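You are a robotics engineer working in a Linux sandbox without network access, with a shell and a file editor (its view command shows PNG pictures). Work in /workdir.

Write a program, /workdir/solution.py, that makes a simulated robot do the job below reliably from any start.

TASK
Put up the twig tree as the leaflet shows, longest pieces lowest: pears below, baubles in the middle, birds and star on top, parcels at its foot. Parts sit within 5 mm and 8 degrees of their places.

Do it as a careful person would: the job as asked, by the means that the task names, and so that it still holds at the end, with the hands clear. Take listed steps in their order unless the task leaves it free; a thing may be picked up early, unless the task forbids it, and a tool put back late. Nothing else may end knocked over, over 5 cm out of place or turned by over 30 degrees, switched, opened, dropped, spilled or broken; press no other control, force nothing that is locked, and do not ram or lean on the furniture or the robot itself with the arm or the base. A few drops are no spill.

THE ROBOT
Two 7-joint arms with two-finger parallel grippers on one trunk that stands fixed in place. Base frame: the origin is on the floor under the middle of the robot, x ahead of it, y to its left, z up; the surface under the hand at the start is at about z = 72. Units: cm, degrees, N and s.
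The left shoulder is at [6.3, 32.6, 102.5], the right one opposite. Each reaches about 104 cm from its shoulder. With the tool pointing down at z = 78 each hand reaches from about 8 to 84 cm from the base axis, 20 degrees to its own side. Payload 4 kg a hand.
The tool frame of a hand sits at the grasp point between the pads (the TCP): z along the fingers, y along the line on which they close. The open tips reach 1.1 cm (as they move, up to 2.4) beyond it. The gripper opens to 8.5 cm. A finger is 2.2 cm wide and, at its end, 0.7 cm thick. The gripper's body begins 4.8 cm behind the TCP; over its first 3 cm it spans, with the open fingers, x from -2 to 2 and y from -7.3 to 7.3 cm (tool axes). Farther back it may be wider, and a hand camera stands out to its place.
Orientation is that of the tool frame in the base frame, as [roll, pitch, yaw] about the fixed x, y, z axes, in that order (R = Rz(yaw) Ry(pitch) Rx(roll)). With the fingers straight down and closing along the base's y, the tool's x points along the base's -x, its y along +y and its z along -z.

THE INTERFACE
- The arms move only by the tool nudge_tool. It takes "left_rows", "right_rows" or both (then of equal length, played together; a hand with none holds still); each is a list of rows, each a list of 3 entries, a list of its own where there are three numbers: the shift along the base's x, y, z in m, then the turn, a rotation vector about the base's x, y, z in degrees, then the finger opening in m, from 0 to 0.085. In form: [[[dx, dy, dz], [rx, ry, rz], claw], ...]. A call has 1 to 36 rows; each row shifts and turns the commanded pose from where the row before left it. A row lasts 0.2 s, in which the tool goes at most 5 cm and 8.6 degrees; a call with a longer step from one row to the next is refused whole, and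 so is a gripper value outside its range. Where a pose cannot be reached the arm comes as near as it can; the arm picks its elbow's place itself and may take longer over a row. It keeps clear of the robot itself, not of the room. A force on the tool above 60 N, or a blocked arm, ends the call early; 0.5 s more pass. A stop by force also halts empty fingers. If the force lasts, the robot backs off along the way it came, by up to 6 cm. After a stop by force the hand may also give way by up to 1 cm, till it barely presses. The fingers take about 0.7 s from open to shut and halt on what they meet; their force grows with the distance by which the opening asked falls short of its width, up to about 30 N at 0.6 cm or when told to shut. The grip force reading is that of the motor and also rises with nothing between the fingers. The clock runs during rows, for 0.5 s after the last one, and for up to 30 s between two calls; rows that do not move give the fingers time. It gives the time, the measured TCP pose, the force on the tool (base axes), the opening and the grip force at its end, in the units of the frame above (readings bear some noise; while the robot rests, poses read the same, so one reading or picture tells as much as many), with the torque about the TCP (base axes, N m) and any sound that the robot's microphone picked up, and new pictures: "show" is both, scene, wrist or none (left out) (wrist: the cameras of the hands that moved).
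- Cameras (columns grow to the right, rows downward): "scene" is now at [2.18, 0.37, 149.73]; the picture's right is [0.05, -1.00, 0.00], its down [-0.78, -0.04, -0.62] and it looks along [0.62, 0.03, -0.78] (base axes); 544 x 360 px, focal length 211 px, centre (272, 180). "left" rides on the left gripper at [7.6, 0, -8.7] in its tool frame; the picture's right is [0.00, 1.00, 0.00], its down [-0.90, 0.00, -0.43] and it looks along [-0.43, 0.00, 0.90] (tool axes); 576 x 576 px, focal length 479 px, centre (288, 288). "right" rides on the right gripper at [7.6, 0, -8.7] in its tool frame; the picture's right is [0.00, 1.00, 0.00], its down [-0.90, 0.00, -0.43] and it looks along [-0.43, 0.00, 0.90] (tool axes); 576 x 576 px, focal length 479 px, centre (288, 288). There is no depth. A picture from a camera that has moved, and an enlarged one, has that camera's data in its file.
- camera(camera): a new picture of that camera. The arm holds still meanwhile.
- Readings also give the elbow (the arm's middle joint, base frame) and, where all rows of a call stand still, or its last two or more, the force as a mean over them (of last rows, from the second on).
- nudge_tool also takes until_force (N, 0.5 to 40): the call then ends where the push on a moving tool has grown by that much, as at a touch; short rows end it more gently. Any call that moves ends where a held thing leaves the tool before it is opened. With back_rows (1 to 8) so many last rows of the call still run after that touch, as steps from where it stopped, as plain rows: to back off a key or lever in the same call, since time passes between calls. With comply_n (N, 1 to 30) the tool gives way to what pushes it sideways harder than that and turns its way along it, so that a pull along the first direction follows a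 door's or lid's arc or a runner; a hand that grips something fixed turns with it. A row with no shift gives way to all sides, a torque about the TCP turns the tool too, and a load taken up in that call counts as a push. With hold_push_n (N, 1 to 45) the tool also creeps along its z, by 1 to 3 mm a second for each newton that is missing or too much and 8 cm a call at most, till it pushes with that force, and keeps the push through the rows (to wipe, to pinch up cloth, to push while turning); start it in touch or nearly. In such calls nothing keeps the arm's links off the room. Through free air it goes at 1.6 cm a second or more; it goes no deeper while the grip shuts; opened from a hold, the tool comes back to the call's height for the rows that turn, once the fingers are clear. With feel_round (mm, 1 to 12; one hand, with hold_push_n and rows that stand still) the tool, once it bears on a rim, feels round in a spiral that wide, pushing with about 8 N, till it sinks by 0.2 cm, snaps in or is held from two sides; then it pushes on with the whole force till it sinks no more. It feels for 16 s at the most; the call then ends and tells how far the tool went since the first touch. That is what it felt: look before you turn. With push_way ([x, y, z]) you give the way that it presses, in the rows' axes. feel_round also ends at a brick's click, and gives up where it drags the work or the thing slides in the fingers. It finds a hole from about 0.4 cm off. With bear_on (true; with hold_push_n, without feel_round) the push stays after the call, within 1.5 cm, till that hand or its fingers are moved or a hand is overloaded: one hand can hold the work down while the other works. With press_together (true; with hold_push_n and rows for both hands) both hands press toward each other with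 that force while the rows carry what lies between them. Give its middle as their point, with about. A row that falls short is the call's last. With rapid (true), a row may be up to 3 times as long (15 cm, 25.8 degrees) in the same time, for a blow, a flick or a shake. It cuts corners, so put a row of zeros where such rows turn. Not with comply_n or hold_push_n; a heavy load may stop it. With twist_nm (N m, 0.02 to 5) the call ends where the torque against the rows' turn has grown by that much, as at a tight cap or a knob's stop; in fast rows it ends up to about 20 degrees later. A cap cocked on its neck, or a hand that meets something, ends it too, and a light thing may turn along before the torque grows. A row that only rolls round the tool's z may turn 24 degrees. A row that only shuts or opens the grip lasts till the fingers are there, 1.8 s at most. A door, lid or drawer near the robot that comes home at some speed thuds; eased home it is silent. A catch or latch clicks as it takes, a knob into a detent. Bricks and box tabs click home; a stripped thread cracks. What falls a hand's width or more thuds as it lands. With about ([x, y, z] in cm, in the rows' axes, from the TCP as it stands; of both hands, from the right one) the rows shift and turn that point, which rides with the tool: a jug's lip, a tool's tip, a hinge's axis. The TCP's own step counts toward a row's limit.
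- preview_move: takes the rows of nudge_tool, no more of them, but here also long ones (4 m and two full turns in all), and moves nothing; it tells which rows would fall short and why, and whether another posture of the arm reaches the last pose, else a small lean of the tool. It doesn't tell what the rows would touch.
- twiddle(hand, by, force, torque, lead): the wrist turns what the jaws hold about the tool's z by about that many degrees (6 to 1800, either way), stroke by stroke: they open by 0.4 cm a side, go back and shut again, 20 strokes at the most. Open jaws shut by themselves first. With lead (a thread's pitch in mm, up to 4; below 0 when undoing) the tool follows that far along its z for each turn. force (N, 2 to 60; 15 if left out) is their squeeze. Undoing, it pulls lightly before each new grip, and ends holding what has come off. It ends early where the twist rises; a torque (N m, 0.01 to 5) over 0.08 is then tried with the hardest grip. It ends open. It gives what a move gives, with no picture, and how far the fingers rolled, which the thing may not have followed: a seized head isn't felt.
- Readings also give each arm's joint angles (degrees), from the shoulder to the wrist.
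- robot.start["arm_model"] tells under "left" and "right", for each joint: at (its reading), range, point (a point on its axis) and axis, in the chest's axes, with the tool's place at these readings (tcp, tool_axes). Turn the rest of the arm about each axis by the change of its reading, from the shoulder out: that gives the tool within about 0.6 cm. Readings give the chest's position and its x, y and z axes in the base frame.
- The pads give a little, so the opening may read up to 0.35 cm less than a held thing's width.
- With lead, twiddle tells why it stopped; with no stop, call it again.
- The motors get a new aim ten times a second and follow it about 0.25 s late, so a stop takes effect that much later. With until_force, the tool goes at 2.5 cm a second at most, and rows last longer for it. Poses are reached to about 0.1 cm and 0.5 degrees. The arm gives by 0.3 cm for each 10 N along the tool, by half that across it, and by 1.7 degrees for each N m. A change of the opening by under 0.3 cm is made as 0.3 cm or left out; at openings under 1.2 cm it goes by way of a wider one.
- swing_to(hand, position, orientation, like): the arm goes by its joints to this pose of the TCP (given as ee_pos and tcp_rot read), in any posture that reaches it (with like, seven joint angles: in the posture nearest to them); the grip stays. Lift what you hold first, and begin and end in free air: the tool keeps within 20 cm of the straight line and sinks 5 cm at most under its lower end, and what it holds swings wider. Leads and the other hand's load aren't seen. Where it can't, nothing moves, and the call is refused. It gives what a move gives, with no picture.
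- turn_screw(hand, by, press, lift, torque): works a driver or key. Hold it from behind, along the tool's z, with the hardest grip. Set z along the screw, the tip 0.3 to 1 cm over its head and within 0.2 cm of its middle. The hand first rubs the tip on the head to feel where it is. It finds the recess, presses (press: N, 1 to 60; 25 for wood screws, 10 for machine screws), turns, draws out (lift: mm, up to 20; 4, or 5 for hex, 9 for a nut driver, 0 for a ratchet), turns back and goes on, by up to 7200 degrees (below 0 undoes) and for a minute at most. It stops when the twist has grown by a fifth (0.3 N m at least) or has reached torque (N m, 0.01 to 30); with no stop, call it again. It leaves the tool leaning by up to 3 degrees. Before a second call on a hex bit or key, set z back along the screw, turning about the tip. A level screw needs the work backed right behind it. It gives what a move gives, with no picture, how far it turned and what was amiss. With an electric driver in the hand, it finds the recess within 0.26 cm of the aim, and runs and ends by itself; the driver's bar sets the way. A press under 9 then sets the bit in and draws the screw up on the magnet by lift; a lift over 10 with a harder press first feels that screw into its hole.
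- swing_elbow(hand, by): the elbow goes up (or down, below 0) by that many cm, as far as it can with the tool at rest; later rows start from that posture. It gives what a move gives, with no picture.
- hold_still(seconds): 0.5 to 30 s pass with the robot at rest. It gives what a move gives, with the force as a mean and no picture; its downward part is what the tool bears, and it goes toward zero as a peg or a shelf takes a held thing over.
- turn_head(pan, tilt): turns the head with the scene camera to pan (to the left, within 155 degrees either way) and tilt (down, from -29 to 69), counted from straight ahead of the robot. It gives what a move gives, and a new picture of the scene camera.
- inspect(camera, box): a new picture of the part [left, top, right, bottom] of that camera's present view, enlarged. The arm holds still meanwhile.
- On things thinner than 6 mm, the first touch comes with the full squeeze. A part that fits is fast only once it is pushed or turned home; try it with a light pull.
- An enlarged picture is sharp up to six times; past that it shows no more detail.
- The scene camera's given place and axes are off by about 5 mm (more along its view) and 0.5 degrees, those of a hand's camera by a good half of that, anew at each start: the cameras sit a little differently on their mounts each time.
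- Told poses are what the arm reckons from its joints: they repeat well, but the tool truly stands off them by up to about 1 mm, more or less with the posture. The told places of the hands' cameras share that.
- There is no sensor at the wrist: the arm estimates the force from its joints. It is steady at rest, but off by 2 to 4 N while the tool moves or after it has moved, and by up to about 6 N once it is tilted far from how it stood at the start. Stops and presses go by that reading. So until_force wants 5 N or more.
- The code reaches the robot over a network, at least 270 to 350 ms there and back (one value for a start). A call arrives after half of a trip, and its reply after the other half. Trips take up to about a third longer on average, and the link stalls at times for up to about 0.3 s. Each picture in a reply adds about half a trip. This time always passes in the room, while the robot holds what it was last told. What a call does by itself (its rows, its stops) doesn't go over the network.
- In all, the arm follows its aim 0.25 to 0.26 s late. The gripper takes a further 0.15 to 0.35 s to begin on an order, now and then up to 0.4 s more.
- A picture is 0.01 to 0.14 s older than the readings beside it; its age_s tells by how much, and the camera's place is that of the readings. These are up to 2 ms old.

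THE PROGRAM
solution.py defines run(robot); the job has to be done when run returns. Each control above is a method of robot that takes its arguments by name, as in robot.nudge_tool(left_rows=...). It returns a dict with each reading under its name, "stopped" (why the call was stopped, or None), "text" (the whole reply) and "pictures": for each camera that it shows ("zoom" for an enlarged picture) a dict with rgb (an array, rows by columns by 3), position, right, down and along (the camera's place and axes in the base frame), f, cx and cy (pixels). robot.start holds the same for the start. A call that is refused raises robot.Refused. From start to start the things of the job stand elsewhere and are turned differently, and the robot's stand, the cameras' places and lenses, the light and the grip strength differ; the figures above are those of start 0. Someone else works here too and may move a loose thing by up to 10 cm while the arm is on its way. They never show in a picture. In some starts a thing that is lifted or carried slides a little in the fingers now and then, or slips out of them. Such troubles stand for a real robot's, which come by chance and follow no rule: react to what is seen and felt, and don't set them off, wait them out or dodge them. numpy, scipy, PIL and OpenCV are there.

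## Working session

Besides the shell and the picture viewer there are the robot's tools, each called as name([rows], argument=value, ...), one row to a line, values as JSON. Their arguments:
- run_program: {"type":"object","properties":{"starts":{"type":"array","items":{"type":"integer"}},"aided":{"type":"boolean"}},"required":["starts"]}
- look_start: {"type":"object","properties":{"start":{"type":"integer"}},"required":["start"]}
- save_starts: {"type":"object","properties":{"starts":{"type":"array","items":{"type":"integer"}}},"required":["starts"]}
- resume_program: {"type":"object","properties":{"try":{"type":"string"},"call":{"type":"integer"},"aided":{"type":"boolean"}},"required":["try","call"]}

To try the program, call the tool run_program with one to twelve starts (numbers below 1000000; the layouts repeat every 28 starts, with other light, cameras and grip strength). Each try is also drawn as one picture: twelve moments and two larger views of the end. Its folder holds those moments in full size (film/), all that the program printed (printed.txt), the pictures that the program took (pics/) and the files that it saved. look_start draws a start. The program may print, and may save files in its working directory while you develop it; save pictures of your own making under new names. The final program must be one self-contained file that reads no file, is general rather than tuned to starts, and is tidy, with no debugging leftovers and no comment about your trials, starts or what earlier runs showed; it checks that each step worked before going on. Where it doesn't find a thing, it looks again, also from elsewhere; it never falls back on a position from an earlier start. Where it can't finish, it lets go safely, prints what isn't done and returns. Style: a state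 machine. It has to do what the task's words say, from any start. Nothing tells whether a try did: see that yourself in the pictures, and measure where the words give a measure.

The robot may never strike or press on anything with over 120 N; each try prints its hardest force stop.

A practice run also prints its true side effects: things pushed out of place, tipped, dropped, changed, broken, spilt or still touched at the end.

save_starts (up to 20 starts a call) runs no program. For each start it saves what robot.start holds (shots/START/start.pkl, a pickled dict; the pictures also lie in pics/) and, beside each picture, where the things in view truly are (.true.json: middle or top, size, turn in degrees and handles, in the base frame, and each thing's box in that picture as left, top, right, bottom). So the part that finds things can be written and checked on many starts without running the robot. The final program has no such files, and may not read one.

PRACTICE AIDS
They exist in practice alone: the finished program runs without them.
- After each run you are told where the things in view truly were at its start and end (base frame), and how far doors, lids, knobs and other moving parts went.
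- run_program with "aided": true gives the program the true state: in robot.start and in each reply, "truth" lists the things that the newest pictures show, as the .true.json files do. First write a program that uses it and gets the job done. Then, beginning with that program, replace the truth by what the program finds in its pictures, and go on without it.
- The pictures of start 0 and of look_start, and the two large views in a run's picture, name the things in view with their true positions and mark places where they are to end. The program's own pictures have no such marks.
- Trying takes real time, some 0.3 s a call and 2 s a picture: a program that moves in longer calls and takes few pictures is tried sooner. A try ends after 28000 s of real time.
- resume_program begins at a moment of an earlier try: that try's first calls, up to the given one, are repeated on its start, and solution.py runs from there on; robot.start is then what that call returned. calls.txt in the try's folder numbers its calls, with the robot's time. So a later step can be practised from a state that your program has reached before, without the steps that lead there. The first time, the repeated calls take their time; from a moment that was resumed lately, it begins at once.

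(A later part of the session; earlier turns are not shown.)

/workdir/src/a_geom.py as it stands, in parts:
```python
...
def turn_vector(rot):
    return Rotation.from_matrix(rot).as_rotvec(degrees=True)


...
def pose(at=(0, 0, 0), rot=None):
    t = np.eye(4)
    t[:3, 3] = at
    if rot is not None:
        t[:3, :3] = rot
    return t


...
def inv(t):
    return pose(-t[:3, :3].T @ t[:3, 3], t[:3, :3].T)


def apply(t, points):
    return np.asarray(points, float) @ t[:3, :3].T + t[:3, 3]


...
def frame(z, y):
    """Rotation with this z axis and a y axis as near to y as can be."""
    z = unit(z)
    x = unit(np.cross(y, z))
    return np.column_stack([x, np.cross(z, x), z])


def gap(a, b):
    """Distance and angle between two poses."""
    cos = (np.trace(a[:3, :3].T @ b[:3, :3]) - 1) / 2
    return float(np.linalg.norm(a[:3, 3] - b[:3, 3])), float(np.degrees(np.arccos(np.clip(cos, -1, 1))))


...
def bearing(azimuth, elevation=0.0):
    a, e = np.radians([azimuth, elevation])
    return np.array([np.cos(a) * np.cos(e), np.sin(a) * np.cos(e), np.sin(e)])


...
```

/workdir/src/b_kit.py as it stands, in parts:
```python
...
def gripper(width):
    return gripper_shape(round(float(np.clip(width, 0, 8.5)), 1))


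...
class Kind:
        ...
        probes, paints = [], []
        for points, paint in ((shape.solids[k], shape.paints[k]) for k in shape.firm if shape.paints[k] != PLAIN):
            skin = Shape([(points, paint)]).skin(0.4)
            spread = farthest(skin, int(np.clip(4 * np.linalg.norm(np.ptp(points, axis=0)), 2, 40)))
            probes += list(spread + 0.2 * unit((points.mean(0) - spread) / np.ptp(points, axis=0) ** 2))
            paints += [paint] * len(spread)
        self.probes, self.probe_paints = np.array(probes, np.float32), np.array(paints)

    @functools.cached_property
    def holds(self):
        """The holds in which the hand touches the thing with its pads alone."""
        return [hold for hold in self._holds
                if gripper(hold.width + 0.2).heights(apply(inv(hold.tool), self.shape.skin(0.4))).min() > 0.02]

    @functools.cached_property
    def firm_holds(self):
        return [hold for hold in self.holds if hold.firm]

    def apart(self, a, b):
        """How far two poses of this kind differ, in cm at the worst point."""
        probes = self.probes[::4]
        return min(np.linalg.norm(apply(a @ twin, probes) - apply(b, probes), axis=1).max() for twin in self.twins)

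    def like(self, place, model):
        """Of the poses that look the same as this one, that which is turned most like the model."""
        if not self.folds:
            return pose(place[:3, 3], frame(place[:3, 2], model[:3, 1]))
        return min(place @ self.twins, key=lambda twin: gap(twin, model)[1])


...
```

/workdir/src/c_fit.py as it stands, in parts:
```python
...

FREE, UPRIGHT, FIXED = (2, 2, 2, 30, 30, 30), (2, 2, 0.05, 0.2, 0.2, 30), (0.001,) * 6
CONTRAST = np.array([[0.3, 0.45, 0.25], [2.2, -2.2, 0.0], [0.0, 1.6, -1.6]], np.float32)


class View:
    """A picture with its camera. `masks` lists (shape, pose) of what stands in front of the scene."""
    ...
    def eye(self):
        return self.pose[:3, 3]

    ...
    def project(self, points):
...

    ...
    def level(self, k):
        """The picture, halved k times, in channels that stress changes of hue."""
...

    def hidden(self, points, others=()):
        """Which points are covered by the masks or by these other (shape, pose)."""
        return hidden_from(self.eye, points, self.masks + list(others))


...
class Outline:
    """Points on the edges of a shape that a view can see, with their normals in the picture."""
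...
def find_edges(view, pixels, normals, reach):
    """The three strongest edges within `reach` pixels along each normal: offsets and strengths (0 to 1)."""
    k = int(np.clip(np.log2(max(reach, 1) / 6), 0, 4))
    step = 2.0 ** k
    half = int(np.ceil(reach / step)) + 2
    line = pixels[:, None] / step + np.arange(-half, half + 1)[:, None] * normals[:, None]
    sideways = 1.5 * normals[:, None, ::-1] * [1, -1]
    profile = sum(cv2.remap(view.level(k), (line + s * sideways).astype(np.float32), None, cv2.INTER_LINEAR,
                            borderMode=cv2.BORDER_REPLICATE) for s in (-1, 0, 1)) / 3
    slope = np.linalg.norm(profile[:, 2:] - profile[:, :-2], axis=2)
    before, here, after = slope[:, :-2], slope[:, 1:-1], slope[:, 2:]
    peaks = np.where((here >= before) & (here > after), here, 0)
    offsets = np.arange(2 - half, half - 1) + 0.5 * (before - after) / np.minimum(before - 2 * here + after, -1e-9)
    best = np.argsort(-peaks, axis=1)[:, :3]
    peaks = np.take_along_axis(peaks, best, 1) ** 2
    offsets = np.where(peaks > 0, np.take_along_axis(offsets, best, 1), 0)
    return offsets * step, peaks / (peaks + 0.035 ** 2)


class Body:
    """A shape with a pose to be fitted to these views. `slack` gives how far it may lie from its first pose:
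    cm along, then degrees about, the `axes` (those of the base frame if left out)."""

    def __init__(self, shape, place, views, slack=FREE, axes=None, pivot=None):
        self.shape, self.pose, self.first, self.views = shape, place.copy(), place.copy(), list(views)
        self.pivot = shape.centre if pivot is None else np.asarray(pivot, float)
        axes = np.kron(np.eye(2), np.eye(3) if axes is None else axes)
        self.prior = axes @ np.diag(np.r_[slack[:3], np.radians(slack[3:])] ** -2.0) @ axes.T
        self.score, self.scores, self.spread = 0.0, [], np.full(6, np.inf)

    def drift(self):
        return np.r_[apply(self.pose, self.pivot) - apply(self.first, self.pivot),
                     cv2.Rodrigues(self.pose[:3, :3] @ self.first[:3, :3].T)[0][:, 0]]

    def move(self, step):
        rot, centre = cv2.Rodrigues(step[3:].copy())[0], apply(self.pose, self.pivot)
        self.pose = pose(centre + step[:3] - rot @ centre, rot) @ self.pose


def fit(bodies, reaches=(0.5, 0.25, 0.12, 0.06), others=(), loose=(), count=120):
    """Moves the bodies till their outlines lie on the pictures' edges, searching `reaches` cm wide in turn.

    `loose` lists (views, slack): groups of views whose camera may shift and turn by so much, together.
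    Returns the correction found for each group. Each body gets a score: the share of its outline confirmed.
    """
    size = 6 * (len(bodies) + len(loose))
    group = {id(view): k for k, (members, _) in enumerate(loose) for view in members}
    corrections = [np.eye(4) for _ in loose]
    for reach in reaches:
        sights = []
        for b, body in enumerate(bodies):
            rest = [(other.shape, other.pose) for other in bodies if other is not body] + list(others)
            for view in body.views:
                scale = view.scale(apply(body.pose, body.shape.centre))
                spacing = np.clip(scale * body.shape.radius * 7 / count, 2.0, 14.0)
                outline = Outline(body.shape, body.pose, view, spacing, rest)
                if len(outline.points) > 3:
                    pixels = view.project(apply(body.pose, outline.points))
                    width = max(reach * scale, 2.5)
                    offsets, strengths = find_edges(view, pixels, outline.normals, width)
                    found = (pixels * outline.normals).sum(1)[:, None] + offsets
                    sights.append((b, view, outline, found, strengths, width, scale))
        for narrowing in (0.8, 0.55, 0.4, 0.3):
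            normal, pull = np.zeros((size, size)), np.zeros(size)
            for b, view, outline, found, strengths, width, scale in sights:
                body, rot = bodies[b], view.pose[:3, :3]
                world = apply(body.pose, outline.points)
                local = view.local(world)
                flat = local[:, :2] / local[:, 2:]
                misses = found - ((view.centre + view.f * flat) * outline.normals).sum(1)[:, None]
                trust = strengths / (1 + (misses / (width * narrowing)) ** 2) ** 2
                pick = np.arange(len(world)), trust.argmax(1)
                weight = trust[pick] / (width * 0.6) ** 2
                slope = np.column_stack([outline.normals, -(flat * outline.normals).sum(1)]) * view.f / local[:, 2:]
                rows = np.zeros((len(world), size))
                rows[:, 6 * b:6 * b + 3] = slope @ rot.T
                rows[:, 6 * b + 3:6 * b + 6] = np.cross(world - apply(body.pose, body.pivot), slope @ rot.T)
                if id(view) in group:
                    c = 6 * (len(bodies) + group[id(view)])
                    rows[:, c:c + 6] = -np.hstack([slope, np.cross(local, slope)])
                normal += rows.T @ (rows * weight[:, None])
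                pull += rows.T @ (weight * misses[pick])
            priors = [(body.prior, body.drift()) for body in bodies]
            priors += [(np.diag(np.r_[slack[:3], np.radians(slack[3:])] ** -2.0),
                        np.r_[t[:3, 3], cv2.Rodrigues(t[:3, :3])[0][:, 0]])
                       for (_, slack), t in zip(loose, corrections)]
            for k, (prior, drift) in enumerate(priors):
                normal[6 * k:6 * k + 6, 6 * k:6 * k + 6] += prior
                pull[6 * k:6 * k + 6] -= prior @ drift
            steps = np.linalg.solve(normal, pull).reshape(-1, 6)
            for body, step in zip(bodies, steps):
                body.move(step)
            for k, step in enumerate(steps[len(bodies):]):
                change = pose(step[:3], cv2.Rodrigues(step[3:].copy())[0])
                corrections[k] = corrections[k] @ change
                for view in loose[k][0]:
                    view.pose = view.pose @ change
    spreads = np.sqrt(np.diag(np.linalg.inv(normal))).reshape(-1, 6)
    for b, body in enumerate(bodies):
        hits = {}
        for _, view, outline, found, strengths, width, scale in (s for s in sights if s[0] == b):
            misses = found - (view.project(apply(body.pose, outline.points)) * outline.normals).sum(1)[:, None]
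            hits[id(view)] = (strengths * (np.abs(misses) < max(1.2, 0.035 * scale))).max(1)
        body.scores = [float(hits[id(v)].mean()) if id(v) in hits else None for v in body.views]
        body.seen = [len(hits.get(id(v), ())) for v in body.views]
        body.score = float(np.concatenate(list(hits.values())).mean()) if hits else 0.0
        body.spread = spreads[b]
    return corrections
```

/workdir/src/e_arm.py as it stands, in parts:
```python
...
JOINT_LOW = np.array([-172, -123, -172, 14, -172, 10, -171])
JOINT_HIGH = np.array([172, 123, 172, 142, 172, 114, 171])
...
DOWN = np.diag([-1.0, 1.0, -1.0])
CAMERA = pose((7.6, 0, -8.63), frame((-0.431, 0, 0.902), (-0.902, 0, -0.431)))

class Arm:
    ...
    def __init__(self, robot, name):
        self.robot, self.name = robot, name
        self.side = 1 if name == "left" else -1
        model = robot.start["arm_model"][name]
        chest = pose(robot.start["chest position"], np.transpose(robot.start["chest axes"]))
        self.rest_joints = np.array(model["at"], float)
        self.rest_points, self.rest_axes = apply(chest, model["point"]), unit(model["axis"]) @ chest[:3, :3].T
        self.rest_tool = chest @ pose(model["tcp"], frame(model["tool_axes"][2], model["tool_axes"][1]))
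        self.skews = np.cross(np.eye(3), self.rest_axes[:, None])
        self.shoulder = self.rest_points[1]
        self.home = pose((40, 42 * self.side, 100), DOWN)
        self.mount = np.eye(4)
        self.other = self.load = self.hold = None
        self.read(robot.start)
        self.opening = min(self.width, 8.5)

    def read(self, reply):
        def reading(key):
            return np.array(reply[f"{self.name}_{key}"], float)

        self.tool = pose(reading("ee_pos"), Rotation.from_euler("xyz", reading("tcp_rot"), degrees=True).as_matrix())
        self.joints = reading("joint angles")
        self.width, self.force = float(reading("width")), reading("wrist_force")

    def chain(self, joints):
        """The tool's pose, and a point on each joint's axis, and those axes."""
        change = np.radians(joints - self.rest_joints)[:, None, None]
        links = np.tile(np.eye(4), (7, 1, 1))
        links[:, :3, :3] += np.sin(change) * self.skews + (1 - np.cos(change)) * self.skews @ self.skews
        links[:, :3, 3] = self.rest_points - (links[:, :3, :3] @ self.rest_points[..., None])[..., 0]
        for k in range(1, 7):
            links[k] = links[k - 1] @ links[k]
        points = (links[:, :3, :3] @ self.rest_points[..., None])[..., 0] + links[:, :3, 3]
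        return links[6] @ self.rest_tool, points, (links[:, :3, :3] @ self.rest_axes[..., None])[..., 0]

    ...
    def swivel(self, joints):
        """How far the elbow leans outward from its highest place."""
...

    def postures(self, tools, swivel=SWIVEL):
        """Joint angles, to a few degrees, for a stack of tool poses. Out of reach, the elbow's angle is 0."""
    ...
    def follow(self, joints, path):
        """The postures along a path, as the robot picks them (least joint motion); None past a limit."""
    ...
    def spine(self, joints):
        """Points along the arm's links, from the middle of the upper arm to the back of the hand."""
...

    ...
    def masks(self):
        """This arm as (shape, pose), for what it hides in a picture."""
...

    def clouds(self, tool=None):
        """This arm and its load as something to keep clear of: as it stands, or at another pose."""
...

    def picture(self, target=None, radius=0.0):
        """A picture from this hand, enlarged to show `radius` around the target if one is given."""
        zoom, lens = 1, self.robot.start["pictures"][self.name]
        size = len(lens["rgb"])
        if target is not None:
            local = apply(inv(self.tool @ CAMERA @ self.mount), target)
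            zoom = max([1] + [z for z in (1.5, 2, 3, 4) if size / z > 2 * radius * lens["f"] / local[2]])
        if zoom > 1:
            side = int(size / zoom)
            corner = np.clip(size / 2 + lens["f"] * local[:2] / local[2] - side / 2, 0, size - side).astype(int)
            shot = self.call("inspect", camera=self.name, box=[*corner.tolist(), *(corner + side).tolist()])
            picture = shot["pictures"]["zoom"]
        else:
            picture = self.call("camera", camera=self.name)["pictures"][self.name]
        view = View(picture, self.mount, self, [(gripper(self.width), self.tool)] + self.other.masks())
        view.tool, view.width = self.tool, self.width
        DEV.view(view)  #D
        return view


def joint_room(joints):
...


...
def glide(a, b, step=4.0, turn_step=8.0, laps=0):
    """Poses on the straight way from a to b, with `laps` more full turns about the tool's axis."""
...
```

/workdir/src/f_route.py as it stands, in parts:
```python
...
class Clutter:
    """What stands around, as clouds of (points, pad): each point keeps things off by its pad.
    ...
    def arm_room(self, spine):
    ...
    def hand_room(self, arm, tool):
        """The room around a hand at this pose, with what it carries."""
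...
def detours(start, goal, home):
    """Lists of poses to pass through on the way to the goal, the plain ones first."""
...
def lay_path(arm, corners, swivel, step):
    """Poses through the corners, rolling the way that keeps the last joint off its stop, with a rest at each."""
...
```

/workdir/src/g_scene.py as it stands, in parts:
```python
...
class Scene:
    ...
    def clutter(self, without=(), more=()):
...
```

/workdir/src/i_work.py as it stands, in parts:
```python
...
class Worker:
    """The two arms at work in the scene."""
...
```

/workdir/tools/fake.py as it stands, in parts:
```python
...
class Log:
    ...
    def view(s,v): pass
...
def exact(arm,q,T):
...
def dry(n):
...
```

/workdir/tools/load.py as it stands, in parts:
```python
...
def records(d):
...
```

```bash
cd /workdir && cat tools/all.sh; cat tools/worlds.py; ls runs/013_start21; (bash tools/all.sh tools/fake.py > /tmp/fake_all.txt 2>&1 &) ; grep -h SITS runs/013_start21/out.txt runs/013_start3/out.txt | sed -E 's/ [0-9]+s r[0-9]+ c[0-9]+\]/]/; s/array\(//g; s/\)+//g; s/\(//g; s/ +/ /g; s/\[ /[/g' | cut -c1-150
```

```text
(python3 $1 $(seq 0 2 27) > /tmp/a.txt 2>&1 & python3 $1 $(seq 1 2 27) > /tmp/b.txt 2>&1; wait); cat /tmp/a.txt /tmp/b.txt | sort -n | cut -c1-${2:-220}
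_n=__name__; __name__='x'; exec(open('/workdir/tools/detect.py').read()); __name__=_n
def load_things(n):
    things,mounts,table=pickle.load(open(f'/workdir/view/world{n}.pkl','rb')); out=[]
    for nm,p,d,u in things: out.append(Thing(KINDS[nm],p,0.7,u)); out[-1].dev=d
    return out,table
COL=[(90,90,90),(140,80,40),(230,170,0),(255,255,255),(255,0,0),(0,0,255),(160,0,255),(0,160,0),(255,190,150),(0,0,0),(220,220,255)]
def topmap(things,table,k=2.6,label=''):
    im=np.full((int(90*k),int(115*k),3),30,np.uint8); px=lambda P:(np.column_stack([58-P[:,1],110-P[:,0]])*k).round().astype(np.int32)
    c=px(np.array(table)); cv2.rectangle(im,tuple(c[0].tolist()),tuple(c[1].tolist()),(150,150,140),-1)
    for W,paint in sorted([(apply(t.pose,P),p) for t in things for P,p in zip(t.kind.shape.solids,t.kind.shape.paints)],key=lambda i:i[0][:,2].max()): cv2.fillConvexPoly(im,cv2.convexHull(px(W)),COL[paint])
    for x in (40,60): im[int((110-x)*k),::6]=(0,255,255)
    im[::6,int(58*k)]=(0,255,255); cv2.putText(im,str(label),(4,14),0,0.5,(255,255,0),1); return im
calls.txt
film
film.png
log.pkl
out.txt
pics
printed.txt
solution.py
[93] SITS white parcel [34, 35] [[0.86, 0.81], [282, 256], [0.86, 0.85], [333, 191]] [-0.04 0.05 0.01 0.48 0.21 0.13]
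[113] SITS red parcel [40, 41] [[0.89, 0.9 ], [286, 271], [0.92, 0.91], [273, 238]] [0.07 0.03 0.02 -0.19 -0.26 0.36]
[132] SITS purple parcel [46, 47] [[0.87, 0.83], [313, 280], [0.94, 0.88], [325, 214]] [-0.03 -0.02 0.03 -0.24 0.96 -0.1 ]
[151] SITS long trunk piece [52, 53] [[0.83, 0.82], [188, 95], [0.89, 0.86], [349, 178]] [-0.01 -0.02 0.01 -0.24 -0.09 0.1 ]
[174] SITS long branch [60, 61] [[0.75, 0.73], [113, 74], [0.66, 0.56], [164, 106]] [0.25 -0.01 0.02 0.38 3.66 0.17]
[230] SITS long branch [73, 74] [[0.85, 0.79], [136, 83], [0.91, 0.73], [131, 60]] [0.1 -0.02 0.01 -0.72 1.44 0.1 ]
[250] SITS medium trunk piece [80, 81] [[0.81, 0.77], [203, 156], [0.84, 0.74], [57, 84]] [-0.02 -0.01 -0.04 -0.07 0.12 -0.16]
[267] SITS medium branch [86, 87] [[0.8 , 0.77], [116, 106], [0.83, 0.78], [167, 139]] [0.08 -0.01 0.01 0.41 1.17 0.02]
[298] SITS medium branch [95, 96] [[0.88, 0.72], [133, 115], [0.8 , 0.71], [141, 103]] [0.1 -0.02 0.03 -0.12 1.08 0. ]
[317] SITS short trunk piece [101, 102] [[0.79, 0.75], [198, 147], [0.84, 0.7 ], [77, 93]] [0.01 0.01 -0.03 -0.34 0.08 0.33]
[350] SITS short branch [110, 111] [[0.83, 0.77], [122, 98], [0.8 , 0.69], [182, 82]] [0.07 -0. -0. 0.57 1.35 0.18]
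[381] SITS short branch [119, 120] [[0.77, 0.8 ], [119, 98], [0.84, 0.73], [98, 75]] [0.09 -0.01 0.02 -0.23 1.42 0.21]
[399] SITS star [125, 126] [[0.79, 0.93], [56, 68], [0.88, 0.77], [131, 95]] [-0. 0.01 -0.01 -0.09 -0.06 -0.23]
[417] SITS pear [131, 132] [[0.91, 0.81], [80, 84], [0.64, 0.63], [46, 8]] [-0.12 0.02 -0.02 0.37 0.18 -0. ]
[437] SITS pear [137, 138] [[0.74, 0.44], [81, 92], [0.82, 0.34], [83, 64]] [0.01 0.01 -0.09 -0.54 -1.88 -0.01]
[458] SITS bauble [143, 144] [[0.86, 0.94], [100, 100], [0.77, 0.77], [85, 81]] [-0.05 -0.03 -0. -0.72 -0.09 -0. ]
[477] SITS bauble [149, 150] [[0.92, 0.92], [100, 100], [0.86, 0.84], [52, 33]] [-0.03 0.05 -0.01 -0.28 0.46 0. ]
[496] SITS bird [155, 156] [[0.9, 0.9], [88, 84], [0.82, 0.78], [36, 67]] [-0.02 0.06 0.01 -0.23 -0.08 0.02]
[517] SITS bird [163, 164] [[0.95, 0.4 ], [81, 79], [0.68, 0.79], [53, 64]] [-0.01 -0.08 -0.14 0.18 -2.18 0.52]
[74] SITS purple parcel [30, 31] [[0.9 , 0.89], [291, 262], [0.95, 0.85], [301, 239]] [0.03 -0.04 0.01 0.21 -0.45 0.1 ]
[116] SITS red parcel [48, 49] [[0.74, 0.42], [292, 238], [0.87, 0.82], [252, 285]] [0.12 -0.02 -0.17 -0.49 -2.14 -0.22]
[155] SITS white parcel [60, 61] [[0.9 , 0.84], [292, 264], [0.94, 0.88], [312, 180]] [0.01 0.02 0.01 0.18 -0.7 -0.12]
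[177] SITS long trunk piece [68, 69] [[0.87, 0.86], [188, 83], [0.92, 0.88], [349, 167]] [-0.01 0.08 0.01 0.46 -0.06 0.24]
[202] SITS long branch [76, 77] [[0.74, 0.25], [117, 109], [0.69, 0.74], [164, 146]] [0.11 -0. -0.02 0.14 -0.58 0.19]
[240] SITS long branch [87, 88] [[0.83, 0.78], [128, 105], [0.9 , 0.78], [131, 105]] [0.1 -0. 0.02 -0.12 1.32 0.1 ]
[257] SITS medium trunk piece [93, 94] [[0.83, 0.72], [203, 159], [0.81, 0.74], [58, 82]] [0.01 0.03 -0.02 -0.19 0.03 0.34]
[276] SITS medium branch [99, 100] [[0.78, 0.78], [122, 97], [0.88, 0.79], [178, 110]] [0.02 0.01 0.04 0.14 1.65 0.15]
[309] SITS medium branch [108, 109] [[0.83, 0.82], [139, 87], [0.89, 0.67], [150, 65]] [0.09 -0. 0. -0.07 1.31 0.08]
[327] SITS short trunk piece [114, 115] [[0.83, 0.76], [223, 164], [0.85, 0.78], [53, 88]] [0.01 -0.01 -0.03 -0.35 0.02 -0.31]
[355] SITS short branch [123, 124] [[0.82, 0.85], [123, 102], [0.85, 0.81], [180, 145]] [0.08 0.02 0.01 0.04 1.04 -0.19]
[382] SITS short branch [132, 133] [[0.83, 0.77], [130, 114], [0.83, 0.68], [157, 91]] [0.08 -0.01 0.02 0.17 1.45 0.37]
[399] SITS star [138, 139] [[0.88, 0.93], [55, 82], [0.63, 0.63], [69, 93]] [0.01 0.01 -0.02 0.18 0.25 -0.14]
[474] SITS pear [165, 166] [[0.83, 0.8 ], [80, 88], [0.85, 0.81], [78, 50]] [0.02 -0.07 -0.04 -1.26 -1.72 -0.02]
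[495] SITS pear [173, 174] [[0.81, 0.85], [84, 91], [0.84, 0.82], [84, 58]] [0. 0.1 -0.01 0.14 0.18 -0. ]
[535] SITS bauble [184, 185] [[0.91, 0.95], [100, 100], [0.83, 0.84], [87, 35]] [-0.04 0.02 -0. -0.27 0.99 0. ]
[561] SITS bauble [194, 195] [[0.93, 0.88], [100, 100], [0.88, 0.81], [61, 82]] [-0.09 -0.01 -0.02 -0.84 -0.74 -0.01]
[580] SITS bird [202, 203] [[0.81, 0.92], [85, 89], [0.77, 0.78], [52, 72]] [0.01 0.02 0.03 -0.51 -0.39 0.39]
[630] SITS bird [219, 220] [[0.84, 0.97], [99, 81], [0.76, 0.73], [45, 82]] [-0.05 0.04 0.02 0.92 -0.29 -0.81]
```

View /workdir/runs/013_start21/film.png

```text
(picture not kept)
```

```bash
cd /workdir && python3 - <<'E'
import re
def sub(f,a,b,n=1):
    s=open(f).read(); assert s.count(a)>=1,(f,a); open(f,'w').write(s.replace(a,b) if n==0 else s.replace(a,b,n))
f='src/e_arm.py'
sub(f,'CAMERA = pose((7.6, 0, -8.63), frame((-0.431, 0, 0.902), (-0.902, 0, -0.431)))','CAMERA = pose((7.635, 0, -8.665), frame((-0.4302, 0, 0.9024), (-0.9024, 0, -0.4302)))')
sub(f,'''        self.read(robot.start)
        self.opening''','''        self.bias, self.sightings = np.zeros(3), 0
        self.read(robot.start)
        self.agree_with(View(robot.start["pictures"][name]))
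        self.opening''')
sub(f,'''        self.tool = pose(reading("ee_pos"), Rotation.from_euler("xyz", reading("tcp_rot"), degrees=True).as_matrix())
''','''        rot = Rotation.from_euler("xyz", reading("tcp_rot"), degrees=True).as_matrix()
        self.tool = pose(reading("ee_pos") + self.bias, rot)
''')
sub(f,'''    def chain(self, joints):''','''    def agree_with(self, view):
        """Takes the tool's pose from a new picture's camera, and learns the steady offset of the readings from that."""
        tool = view.told @ inv(CAMERA)
        self.sightings += 1
        self.bias = self.bias + (tool - self.tool)[:3, 3] / min(self.sightings, 8)
        self.tool = tool

    def chain(self, joints):''')
sub(f,'''        view = View(picture, self.mount, self, [(gripper(self.width), self.tool)] + self.other.masks())
        view.tool,''','''        view = View(picture, self.mount, self)
        self.agree_with(view)
        view.masks = [(gripper(self.width), self.tool)] + self.other.masks()
        view.tool,''')
E
grep -n "inspect" -r runs/013_start21/calls.txt | head -2; python3 - <<'E'
exec(open('/workdir/tools/load.py').read())
R=[r[2] for r in records('013_start21') if r[0]=='view']
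for d in [d for d in R if d['f']>520][:6]:
    T=inv(CAMERA)@inv(d['tool'])@d['told']; print(d['f'],d['centre'],cv2.imdecode(d['jpg'],1).shape,np.round(np.r_[T[:3,3],turn_vector(T[:3,:3])],2))
E
```

```text
60:60 101.3 s inspect
68:68 132.3 s inspect
957.3 [293.5 329.5] (576, 576, 3) [-0.02 -0.08 -0.07  0.24 -0.01  0.16]
957.3 [281.5 315.5] (576, 576, 3) [ 0.   -0.13  0.06 -0.14  0.03  0.09]
957.3 [285.5 329.5] (576, 576, 3) [-0.08 -0.    0.   -0.07 -0.03  0.04]
1914.5 [307.5 335.5] (576, 576, 3) [-0.01 -0.03  0.02  0.14  0.13  0.15]
1914.5 [311.5 331.5] (576, 576, 3) [ 0.02 -0.06  0.02 -0.03 -0.03 -0.04]
957.3 [289.5 337.5] (576, 576, 3) [-0.06 -0.03  0.1   0.05 -0.05 -0.1 ]
```

```bash
sleep 240; cat /tmp/fake_all.txt; echo ---; cat /tmp/a.txt /tmp/b.txt | sort -n | cut -c1-220
```

```text
---
0 40s [65. 13.] [47. 13.] put 2 ho 4 swing4 rows2748 elbow43 The tree is up.
1 38s [43.  7.] [43.  7.] put 1 ho 2 swing3 elbow39 rows2520 The tree is up. TROUBLE the right arm finds no way
2 58s [58. -1.] [58. -1.] put 1 ho 3 swing2 rows1715 elbow23 Not in place: short branch, star, pear, pear, baub TROUBLE the left arm finds no way TROUBLE the right arm finds no way
3 26s [47. -8.] [47. -8.] put 0 ho 3 swing2 rows2501 elbow22 The tree is up.
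4 28s [67.  5.] [55.  3.] put 2 ho 3 swing3 elbow40 rows2814 The tree is up.
5 70s [68.  3.] [54.  3.] put 3 ho 2 swing4 rows2893 elbow45 The tree is up. TROUBLE the right arm finds no way
6 16s [65.  3.] [57.  1.] put 0 ho 1 swing2 elbow15 rows1397 Not in place: medium branch, short trunk piece, sh TROUBLE the medium branch cannot be gripped where it lies
7 49s [71. -6.] [53. -6.] put 3 ho 3 swing5 rows2666 elbow33 The tree is up. TROUBLE the right arm finds no way
8 25s [61. -1.] [61. -1.] put 1 ho 2 swing5 rows2433 elbow30 The tree is up.
9 58s [61.  2.] [61.  2.] put 2 ho 2 swing7 elbow42 rows2838 The tree is up. TROUBLE the left arm finds no way
10 65s [61. 11.] [49. 11.] put 3 ho 2 swing7 elbow38 rows2668 The tree is up. TROUBLE the right arm finds no way
11 82s [69.  9.] [49.  9.] put 2 ho 2 swing6 rows2731 elbow34 The tree is up. TROUBLE the right arm finds no way
12 41s [59.  6.] [55.  4.] put 2 ho 5 swing2 elbow31 rows2874 The tree is up. TROUBLE the right arm finds no way
14 73s [72.  6.] [54.  4.] put 1 ho 5 swing4 rows2659 elbow39 The tree is up. TROUBLE the left arm finds no way TROUBLE the right arm finds no way
```

```bash
cd /workdir && python3 - <<'E'
def sub(f,a,b):
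    s=open(f).read(); assert s.count(a)==1,(f,a,s.count(a)); open(f,'w').write(s.replace(a,b))
f='src/c_fit.py'
sub(f,'''    def hidden(self, points, others=()):
        """Which''','''    @functools.cached_property
    def ridges(self):
        """For eight directions, and for each pixel of the halved picture: how clear an edge runs across it."""
        slopes = np.array([cv2.Sobel(self.level(1), cv2.CV_32F, *order, scale=0.25) for order in ((1, 0), (0, 1))])
        steepest, layers = np.sqrt((slopes ** 2).sum((0, 3))), []
        for normal in (bearing(22.5 * k)[:2] for k in range(8)):
            slope = np.linalg.norm(np.tensordot(normal.astype(np.float32), slopes, 1), axis=2)
            step = np.round(normal[::-1]).astype(int)
            crest = (slope >= np.roll(slope, step, (0, 1))) & (slope >= np.roll(slope, -step, (0, 1)))
            layers.append(255 * crest * (slope > 0.85 * steepest) * slope ** 2 / (slope ** 2 + EDGE_STEP ** 2))
        return np.array(layers).astype(np.uint8)

    def hidden(self, points, others=()):
        """Which''')
sub(f,'peaks / (peaks + 0.035 ** 2)','peaks / (peaks + EDGE_STEP ** 2)')
sub(f,'''CONTRAST = np''','''EDGE_STEP, WELL_FITTED = 0.035, 0.62
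CONTRAST = np''')
s=open(f).read()
a=s.index('class Body:'); b=s.index('def fit(')
s=s[:a]+'''class Body:
    """A shape with a pose to be fitted to these views. `slack` gives how far it may lie from its first pose:
    cm along, then degrees about, the `axes` (those of the base frame if left out) through the `pivot`.
    A fit leaves in `hits`, for each view, how well each point of the outline is confirmed."""

    def __init__(self, shape, place, views, slack=FREE, axes=np.eye(3), pivot=None):
        self.shape, self.pose, self.first, self.views = shape, place, place, list(views)
        self.pivot = shape.centre if pivot is None else np.asarray(pivot, float)
        self.sway = np.kron(np.eye(2), axes) * np.r_[slack[:3], np.radians(slack[3:])]
        self.prior = np.linalg.inv(self.sway @ self.sway.T)
        self.hits = {}

    @property
    def seen(self):
        return sum(map(len, self.hits.values()))

    @property
    def score(self):
        """The share of the outline that is confirmed."""
        return float(sum(hits.sum() for hits in self.hits.values()) / max(self.seen, 1))

    @property
    def evidence(self):
        return (self.score - 0.35) * self.seen - 2 * np.log1p(self.drift() @ self.prior @ self.drift())

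    def drift(self):
        return np.r_[apply(self.pose, self.pivot) - apply(self.first, self.pivot),
                     cv2.Rodrigues(self.pose[:3, :3] @ self.first[:3, :3].T)[0][:, 0]]

    def move(self, step):
        rot, centre = cv2.Rodrigues(step[3:].copy())[0], apply(self.pose, self.pivot)
        self.pose = pose(centre + step[:3] - rot @ centre, rot) @ self.pose

    def outline(self, view, count, others):
        scale = view.scale(apply(self.pose, self.shape.centre))
        return Outline(self.shape, self.pose, view, np.clip(scale * self.shape.radius * 7 / count, 2.0, 10.0), others)


def surroundings(body, bodies, others):
    return [(other.shape, other.pose) for other in bodies if other is not body] + list(others)


'''+s[b:]
open(f,'w').write(s)
sub(f,'''    Returns the correction found for each group. Each body gets a score: the share of its outline confirmed.
''','''    Returns the correction found for each group.
''')
sub(f,'''            rest = [(other.shape, other.pose) for other in bodies if other is not body] + list(others)
            for view in body.views:
                scale = view.scale(apply(body.pose, body.shape.centre))
                spacing = np.clip(scale * body.shape.radius * 7 / count, 2.0, 14.0)
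                outline = Outline(body.shape, body.pose, view, spacing, rest)
''','''            for view in body.views:
                scale = view.scale(apply(body.pose, body.shape.centre))
                outline = body.outline(view, count, surroundings(body, bodies, others))
''')
s=open(f).read()
a=s.index('    spreads = np.sqrt(')
s=s[:a]+'''    for b, body in enumerate(bodies):
        body.hits = {}
        for _, view, outline, found, strengths, width, scale in (sight for sight in sights if sight[0] == b):
            misses = found - (view.project(apply(body.pose, outline.points)) * outline.normals).sum(1)[:, None]
            body.hits[view] = (strengths * (np.abs(misses) < max(1.2, 0.035 * scale))).max(1)
    return corrections


def scan(body, views, others, sweep):
    """Steps, up to `sweep` times the body's slack, that bring its outline near edges which run the same way.
    The best three that differ are returned."""
    def agreement(steps, tolerance):
        rots, total = Rotation.from_rotvec(steps[:, 3:]).as_matrix(), np.zeros(len(steps))
        for view, arms, bins in sights:
            reach = 2 * int(np.clip(tolerance * view.scale(centre) / 2, 1, 8)) + 1
            near = np.array([cv2.blur(cv2.dilate(layer, np.ones((reach, reach))), (reach, reach)) for layer in view.ridges])
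            pixels = view.project(arms @ rots.transpose(0, 2, 1) + (centre + steps[:, :3])[:, None]) / 2 + 0.5
            columns, rows = np.clip(pixels, 0, view.size // 2 - 1).astype(int).transpose(2, 0, 1)
            total += near[bins, rows, columns].sum(1)
        return total

    centre, sights, rng = apply(body.pose, body.pivot), [], np.random.default_rng(0)
    for view in views:
        outline = body.outline(view, 80, others)
        bins = np.round(np.arctan2(outline.normals[:, 1], outline.normals[:, 0]) / np.pi * 8).astype(int) % 8
        sights.append((view, apply(body.pose, outline.points) - centre, bins))
    steps = np.zeros((1, 6))
    for share, tolerance in ((0.6, 0.16), (0.2, 0.11), (0.07, 0.07)):
        tried = steps[:, None] + rng.normal(size=(len(steps), 2400 // len(steps), 6)) @ body.sway.T * sweep * share
        tried = tried.reshape(-1, 6)
        tried, steps = tried[np.argsort(-agreement(tried, tolerance))], []
        while len(tried) and len(steps) < 16:
            steps.append(tried[0])
            tried = tried[np.linalg.norm((tried - tried[0]) * np.repeat([1, 0.6 * body.shape.radius], 3), axis=1) > 0.2]
        steps = np.array(steps)
    return steps[:3]


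def locate(bodies, others=(), loose=(), sweep=3.0):
    """Fits the bodies together, the `loose` views giving way a little. A body that fits poorly in some view
    is scanned for, and fitted again from the likely places."""
    def attempt(reaches):
        fit(bodies, reaches, others, [([view], VIEW_SLACK) for view in loose])
        return sum(body.evidence for body in bodies), [(body.pose, body.hits) for body in bodies], [v.pose for v in loose]

    def restore(state):
        for body, (body.pose, body.hits) in zip(bodies, state[1]):
            pass
        for view, view.pose in zip(loose, state[2]):
            pass

    first = 0, [(body.pose, {}) for body in bodies], [view.pose for view in loose]
    best = attempt((0.3, 0.15, 0.08, 0.05))
    for start in (first, None):
        for body in bodies:
            restore(best)
            if min((hits.mean() for hits in body.hits.values() if len(hits) > 15), default=1) > WELL_FITTED:
                continue
            begin = start or best
            restore(begin)
            for step in scan(body, body.views, surroundings(body, bodies, others), sweep / (1 if start else 2)):
                restore(begin)
                body.move(step)
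                best = max(best, attempt((0.2, 0.1, 0.05)), key=lambda state: state[0])
    restore(best)
'''
s=s.replace('''FREE, UPRIGHT, FIXED = (2, 2, 2, 30, 30, 30), (2, 2, 0.05, 0.2, 0.2, 30), (0.001,) * 6
''','''FREE, UPRIGHT, FIXED = (2, 2, 2, 30, 30, 30), (2, 2, 0.05, 0.2, 0.2, 30), (0.001,) * 6
VIEW_SLACK = (0.15, 0.15, 0.15, 0.25, 0.25, 0.25)
''')
s=s.replace('''        for body, (body.pose, body.hits) in zip(bodies, state[1]):
            pass
        for view, view.pose in zip(loose, state[2]):
            pass
''','''        for body, (place, hits) in zip(bodies, state[1]):
            body.pose, body.hits = place, hits
        for view, place in zip(loose, state[2]):
            view.pose = place
''')
open(f,'w').write(s)
E
grep -n "\.seen\|\.scores\|\.spread" src/*.py tools/*.py | grep -v "DEV.seen" | cut -c1-110; cat /tmp/fake_all.txt | tail -15
```

```text
src/c_fit.py:167:        return float(sum(hits.sum() for hits in self.hits.values()) / max(self.seen, 1))
src/c_fit.py:171:        return (self.score - 0.35) * self.seen - 2 * np.log1p(self.drift() @ self.prior @ sel
src/h_plan.py:71:            hold = self.holds[k].seen_from(self.kind.twins[twin])
src/h_plan.py:178:        takens = [seat.holds[k].seen_from(twin)._replace(cost=cost)
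src/i_work.py:136:            if best.score > CONFIRMED + 0.1 or sum(best.seen) < 25:
src/i_work.py:138:        DEV.log("confirm", thing.kind.name, best and (round(best.score, 2), best.seen, attem
src/i_work.py:139:        if best is None or sum(best.seen) < 25:
src/i_work.py:220:        DEV.log("measure", arm.load.kind.name, [v.n for v in views], attempt, [(np.round([s 
src/i_work.py:223:        if parent and best[1].score < CONFIRMED - 0.1 and sum(best[1].seen) > 25:
src/i_work.py:345:        DEV.log("SITS", part.kind.name, [v.n for v in views], [(np.round([s or 0 for s in b.
```

```bash
sleep 120; cat /tmp/fake_all.txt | tail -15; cd /workdir; grep -B3 -m3 "TROUBLE" /tmp/dry2.txt | cut -c1-170; for n in 1 5 7 9 10 11 12 14; do echo "-- $n"; grep -B4 "TROUBLE" /tmp/dry$n.txt | grep -E "^==|TROUBLE|swing" | cut -c1-60 | tr '\n' '|'; echo; done
```

```text
options [0.2, 0.0, 0.5]
== PICK_UP white parcel
pick white parcel [ 37.842 -27.741  72.001] 0.0 left 2.4 3.8 [ 0.001 -0.    -1.   ]
!! TROUBLE the left arm finds no way
--
== PICK_UP white parcel
pick white parcel [ 37.842 -27.741  72.001] 0.0 left 2.4 3.8 [ 0.001 -0.    -1.   ]
drive left 2 True (0.0, 0.0) [-70.567  41.554 -95.243 104.041  41.725  82.951 147.325] 55
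!! TROUBLE the left arm finds no way
--
== PICK_UP white parcel
pick white parcel [ 37.842 -27.741  72.001] 0.0 left 2.4 3.8 [ 0.001 -0.    -1.   ]
drive left 2 True (0.0, 0.0) [-70.576  41.51  -95.199 104.041  41.689  82.913 147.371] 55
!! TROUBLE the left arm finds no way
-- 1
== PICK_UP long branch|!! TROUBLE the right arm finds no way|
-- 5
== PICK_UP short branch|!! TROUBLE the right arm finds no way|== PICK_UP short branch|!! TROUBLE the right arm finds no way|== PICK_UP short branch|!! TROUBLE the right arm finds no way|== PICK_UP short branch|!! TROUBLE the right arm finds no way|
-- 7
swing home left|!! TROUBLE the right arm finds no way|== PICK_UP short branch|!! TROUBLE the right arm finds no way|
-- 9
== PICK_UP |!! TROUBLE the left arm finds no way|
-- 10
swing home left|!! TROUBLE the right arm finds no way|== PICK_UP short branch|!! TROUBLE the right arm finds no way|== PICK_UP short branch|!! TROUBLE the right arm finds no way|== PICK_UP short branch|!! TROUBLE the right arm finds no way|== PICK_UP short branch|!! TROUBLE the right arm finds no way|
-- 11
== PICK_UP short branch|!! TROUBLE the right arm finds no way|== PICK_UP short branch|!! TROUBLE the right arm finds no way|
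-- 12
== CARRY pear|== SEAT pear|!! TROUBLE the right arm finds no way|== CHOOSE pear|== CARRY pear|== SEAT pear|!! TROUBLE the right arm finds no way|== CHOOSE pear|== CARRY pear|== SEAT pear|!! TROUBLE the right arm finds no way|
-- 14
== HAND_OVER medium branch|!! TROUBLE the right arm finds no way|== HAND_OVER short branch|swing home left|!! TROUBLE the left arm finds no way|
```

```bash
cd /workdir && cat /tmp/a.txt /tmp/b.txt | sort -n | cut -c1-200 | tail -15; cat > exp/noway.py <<'E'
__name__='y'; exec(open('/workdir/tools/fake.py').read())
_travel=Worker.travel; N=[0]
class Stop(Exception): pass
def travel(s,arm,goal,then=(),make_way=True):
    try: return _travel(s,arm,goal,then,make_way)
    except Trouble:
        cl=s.scene.clutter(more=arm.other.clouds()); other=Clutter(arm.other.clouds(),free=True)
        print('NOWAY',arm.name,'load',arm.load and arm.load.kind.name,'goal',goal[:3,3].round(0),goal[:3,2].round(2),'q',arm.postures(goal).round(0),'room',round(cl.hand_room(arm,goal),2),'other',round(other.hand_room(arm,goal),1),'armroom',[round(cl.arm_room(arm.spine(arm.postures(goal,sw))),1) for sw in (35,55,80)],'swivel',round(arm.swivel(arm.joints)))
        onward=[tool for a,b in zip([goal,*then],then) for tool in glide(a,b)]; why=collections.Counter(); ends=[(e,cl.hand_room(arm,e)) for e in (arm.tool,goal)]
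        for corners in detours(arm.tool,goal,arm.home):
            path=lay_path(arm,[arm.tool]+corners+[goal],55,4.0)
            if joint_room(arm.postures(path)*[1,1,1,1,1,1,0]).min()<-12: why['lim']+=1; continue
            if any(cl.hand_room(arm,t)<min([1.5]+[.8*r for e,r in ends if gap(t,e)[0]<6])-.02 for a,b in zip([arm.tool]+path,path) for t in glide(a,b,2.2,6)): why['hand']+=1; continue
            P=arm.follow(arm.joints,path+onward)
            if not P:
                q=arm.joints
                for t in path+onward:
                    q=exact(arm,q,t)
                    if joint_room(q)<0: break
                why[f'follow j{np.minimum(q-JOINT_LOW,JOINT_HIGH-q).argmin()} sw{round(arm.swivel(q),-1):.0f}']+=1; continue
            if not all(cl.arm_room(arm.spine(q))>1 for q in P[::-2]): why[f'arm sw{round(arm.swivel(P[-1]),-1):.0f}']+=1; continue
            why['stray']+=1
        print('   ',dict(why),flush=True); N[0]+=1
        if N[0]>=2: raise Stop
        raise
Worker.travel=travel
for n in map(int,sys.argv[1:]):
    N[0]=0
    try: dry(n)
    except Stop: pass
E
(python3 exp/noway.py 2 5 7 9 1 > /tmp/n1.txt 2>&1 & python3 exp/noway.py 10 11 12 14 > /tmp/n2.txt 2>&1; wait); cat /tmp/n1.txt /tmp/n2.txt | cut -c1-220
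```

```text
6 16s [65.  3.] [57.  1.] put 0 ho 1 swing2 elbow15 rows1397 Not in place: medium branch, short trunk piece, sh TROUBLE the medium branch cannot be gripped where it lies
7 49s [71. -6.] [53. -6.] put 3 ho 3 swing5 rows2666 elbow33 The tree is up. TROUBLE the right arm finds no way
8 25s [61. -1.] [61. -1.] put 1 ho 2 swing5 rows2433 elbow30 The tree is up.
9 58s [61.  2.] [61.  2.] put 2 ho 2 swing7 elbow42 rows2838 The tree is up. TROUBLE the left arm finds no way
10 65s [61. 11.] [49. 11.] put 3 ho 2 swing7 elbow38 rows2668 The tree is up. TROUBLE the right arm finds no way
11 82s [69.  9.] [49.  9.] put 2 ho 2 swing6 rows2731 elbow34 The tree is up. TROUBLE the right arm finds no way
12 41s [59.  6.] [55.  4.] put 2 ho 5 swing2 elbow31 rows2874 The tree is up. TROUBLE the right arm finds no way
13 57s [58. -6.] [54. -4.] put 2 ho 0 swing3 rows1272 elbow17 Not in place: medium branch, short trunk piece, sh TROUBLE the right arm finds no way
14 73s [72.  6.] [54.  4.] put 1 ho 5 swing4 rows2659 elbow39 The tree is up. TROUBLE the left arm finds no way TROUBLE the right arm finds no way
15 94s [61.  9.] [55.  5.] put 2 ho 3 swing7 rows2743 elbow37 The tree is up. TROUBLE the left arm finds no way
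16 100s [74. 10.] [50.  8.] put 5 ho 3 swing7 elbow30 rows2252 Not in place: star, pear, pear, bauble, bauble, bi TROUBLE the right arm finds no way TROUBLE the star cannot be gripped where it lies
17 60s [57.  8.] [53.  6.] put 2 ho 2 swing4 rows2835 elbow44 The tree is up. TROUBLE the right arm finds no way
18 35s [73. -9.] [51. -1.] put 2 ho 3 swing2 rows2815 elbow35 The tree is up.
19 26s [71.  3.] [55.  3.] put 1 ho 2 swing4 rows1530 elbow19 Not in place: short branch, star, pear, pear, baub TROUBLE the short branch cannot be gripped where it lies
20 69s [67. -5.] [57. -1.] put 2 ho 4 swing7 elbow39 rows2895 The tree is up.
9 113s [61.  2.] [61.  2.] put 2 ho 2 swing7 elbow41 rows2837 NOWAY left load None goal [68. 37. 80.] [-0.05 -0. TROUBLE the left arm finds no way
1 49s [43.  7.] [43.  7.] put 1 ho 2 swing3 elbow39 rows2522 NOWAY right load None goal [36. 32. 82.] [-0.14  0 TROUBLE the right arm finds no way
```

```bash
cd /workdir && sed -i "s/^class Stop(Exception): pass/class Stop(Exception): pass\n_p=print\ndef P_(*a,**k): _p(*a,file=sys.__stdout__,flush=True)/; s/        print('NOWAY'/        P_('NOWAY'/; s/        print('   '/        P_('   '/; s/N\[0\]>=2/N[0]>=1/" exp/noway.py; (python3 exp/noway.py 2 5 7 9 1 13 > /tmp/n1.txt 2>&1 & python3 exp/noway.py 10 11 12 14 15 17 > /tmp/n2.txt 2>&1; wait); cat /tmp/n1.txt /tmp/n2.txt | cut -c1-220; cat /tmp/fake_all.txt | tail -7 | cut -c1-200
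```

```text
NOWAY left load None goal [ 38. -28.  82.] [ 0. -0. -1.] q [  49.   72.  -58.   37.   54.   86. -134.] room 2.02 other 2.0 armroom [0.2, 0.5, 0.7] swivel 55
    {'arm sw10': 12, 'lim': 32, 'arm sw20': 16, 'arm sw30': 8, 'arm sw40': 3}
NOWAY right load None goal [43. 25. 82.] [ 0.32 -0.15 -0.94] q [ 53.  74. -58.  39.  74.  91. -86.] room 3.0 other 3.0 armroom [0.1, 0.1, 0.1] swivel 78
    {'hand': 30, 'lim': 8, 'arm sw20': 3, 'arm sw30': 14, 'follow j5 sw80': 1, 'arm sw-30': 1, 'arm sw40': 9, 'follow j2 sw-0': 2, 'arm sw50': 1, 'arm sw-10': 2}
NOWAY right load None goal [69.  3. 82.] [ 0.09  0.32 -0.94] q [  5.  71. -59.  51.  46.  63. -75.] room 2.32 other 3.0 armroom [4.6, 4.7, 4.9] swivel 100
    {'hand': 67, 'lim': 4}
NOWAY left load None goal [68. 37. 80.] [-0.05 -0.85 -0.53] q [-37.  87. -55.  35.   2.  91.  81.] room 3.0 other 3.0 armroom [-1.4, -1.8, -2.3] swivel 82
    {'arm sw90': 4, 'arm sw80': 28, 'lim': 5, 'follow j5 sw80': 3, 'arm sw70': 5, 'follow j3 sw-100': 6, 'follow j3 sw80': 3, 'hand': 4, 'follow j3 sw-110': 6, 'follow j3 sw-90': 2, 'follow j3 sw90': 2, 'follow j3 sw-120
NOWAY right load None goal [36. 32. 82.] [-0.14  0.43 -0.89] q [ 35.  69. -60.  61.  45.  52.  31.] room 0.81 other 0.8 armroom [4.2, 4.5, 4.8] swivel 81
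    {'hand': 67, 'stray': 4}
NOWAY right load None goal [46. 41. 81.] [ 0.44  0.53 -0.73] q [  44.   75.  -58.   61.  102.   46. -125.] room 3.0 other 3.0 armroom [2.6, 2.5, 2.6] swivel 67
    {'arm sw-0': 8, 'hand': 63}
NOWAY right load None goal [41. 40. 81.] [ 0.39  0.32 -0.86] q [ 54.  75. -58.  45.  83.  63. 101.] room 1.86 other 1.9 armroom [-0.2, -0.5, -0.7] swivel 33
    {'hand': 65, 'lim': 6}
NOWAY right load None goal [44. 31. 82.] [ 0.18  0.15 -0.97] q [ 46.  72. -59.  43.  64.  74.  81.] room 2.91 other 2.9 armroom [1.0, 1.3, 1.6] swivel 54
    {'hand': 59, 'lim': 6, 'arm sw50': 6}
NOWAY right load pear goal [55. 14. 94.] [ 0. -0. -1.] q [ 33.  65. -59.  28.  52.  99.  31.] room 1.15 other 3.0 armroom [18.8, 19.1, 19.6] swivel 94
    {'hand': 40, 'lim': 31}
NOWAY right load None goal [ 54. -34.  92.] [-0.07  0.94 -0.33] q [-57.  73. -59.  75. -10.  80.   8.] room 3.0 other 3.0 armroom [0.6, 0.7, 0.6] swivel 55
    {'arm sw40': 45, 'hand': 16, 'follow j5 sw50': 2, 'arm sw50': 6, 'arm sw60': 1, 'follow j6 sw70': 1}
NOWAY left load None goal [ 38. -28.  82.] [ 0.  0. -1.] q [ 51.  73. -58.  34.  54.  87.  61.] room 1.25 other 1.2 armroom [-0.5, -0.2, 0.0] swivel 55
    {'arm sw40': 8, 'lim': 32, 'hand': 29, 'arm sw50': 2}
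NOWAY right load pear goal [57. 14. 94.] [ 0.17  0.01 -0.98] q [ 31.  63. -61.  38.  60.  91.  29.] room 0.51 other 3.0 armroom [17.2, 17.5, 18.0] swivel 62
    {'hand': 65, 'lim': 6}
21 109s [60. -7.] [56. -3.] put 2 ho 3 swing4 elbow36 rows2415 The tree is up.
22 201s [61. 15.] [45. 13.] put 3 ho 1 swing3 rows1886 elbow31 Not in place: short branch, star, pear, pear, baub TROUBLE the right arm finds no way
23 219s [63.  2.] [55.  4.] put 4 ho 5 swing4 rows2887 elbow48 The tree is up. TROUBLE the right arm finds no way
24 63s [52. -0.] [52. -0.] put 0 ho 2 swing3 rows2284 elbow32 The tree is up. TROUBLE the left arm finds no way
25 134s [65.  7.] [53.  5.] put 2 ho 2 swing6 elbow33 rows1952 Not in place: short branch, star, pear, pear, baub TROUBLE the right arm finds no way
26 124s [59. -1.] [59. -1.] put 2 ho 3 swing4 rows2536 elbow22 The tree is up.
27 58s [63. -7.] [57. -1.] put 1 ho 3 swing2 elbow36 rows2651 The tree is up.
```

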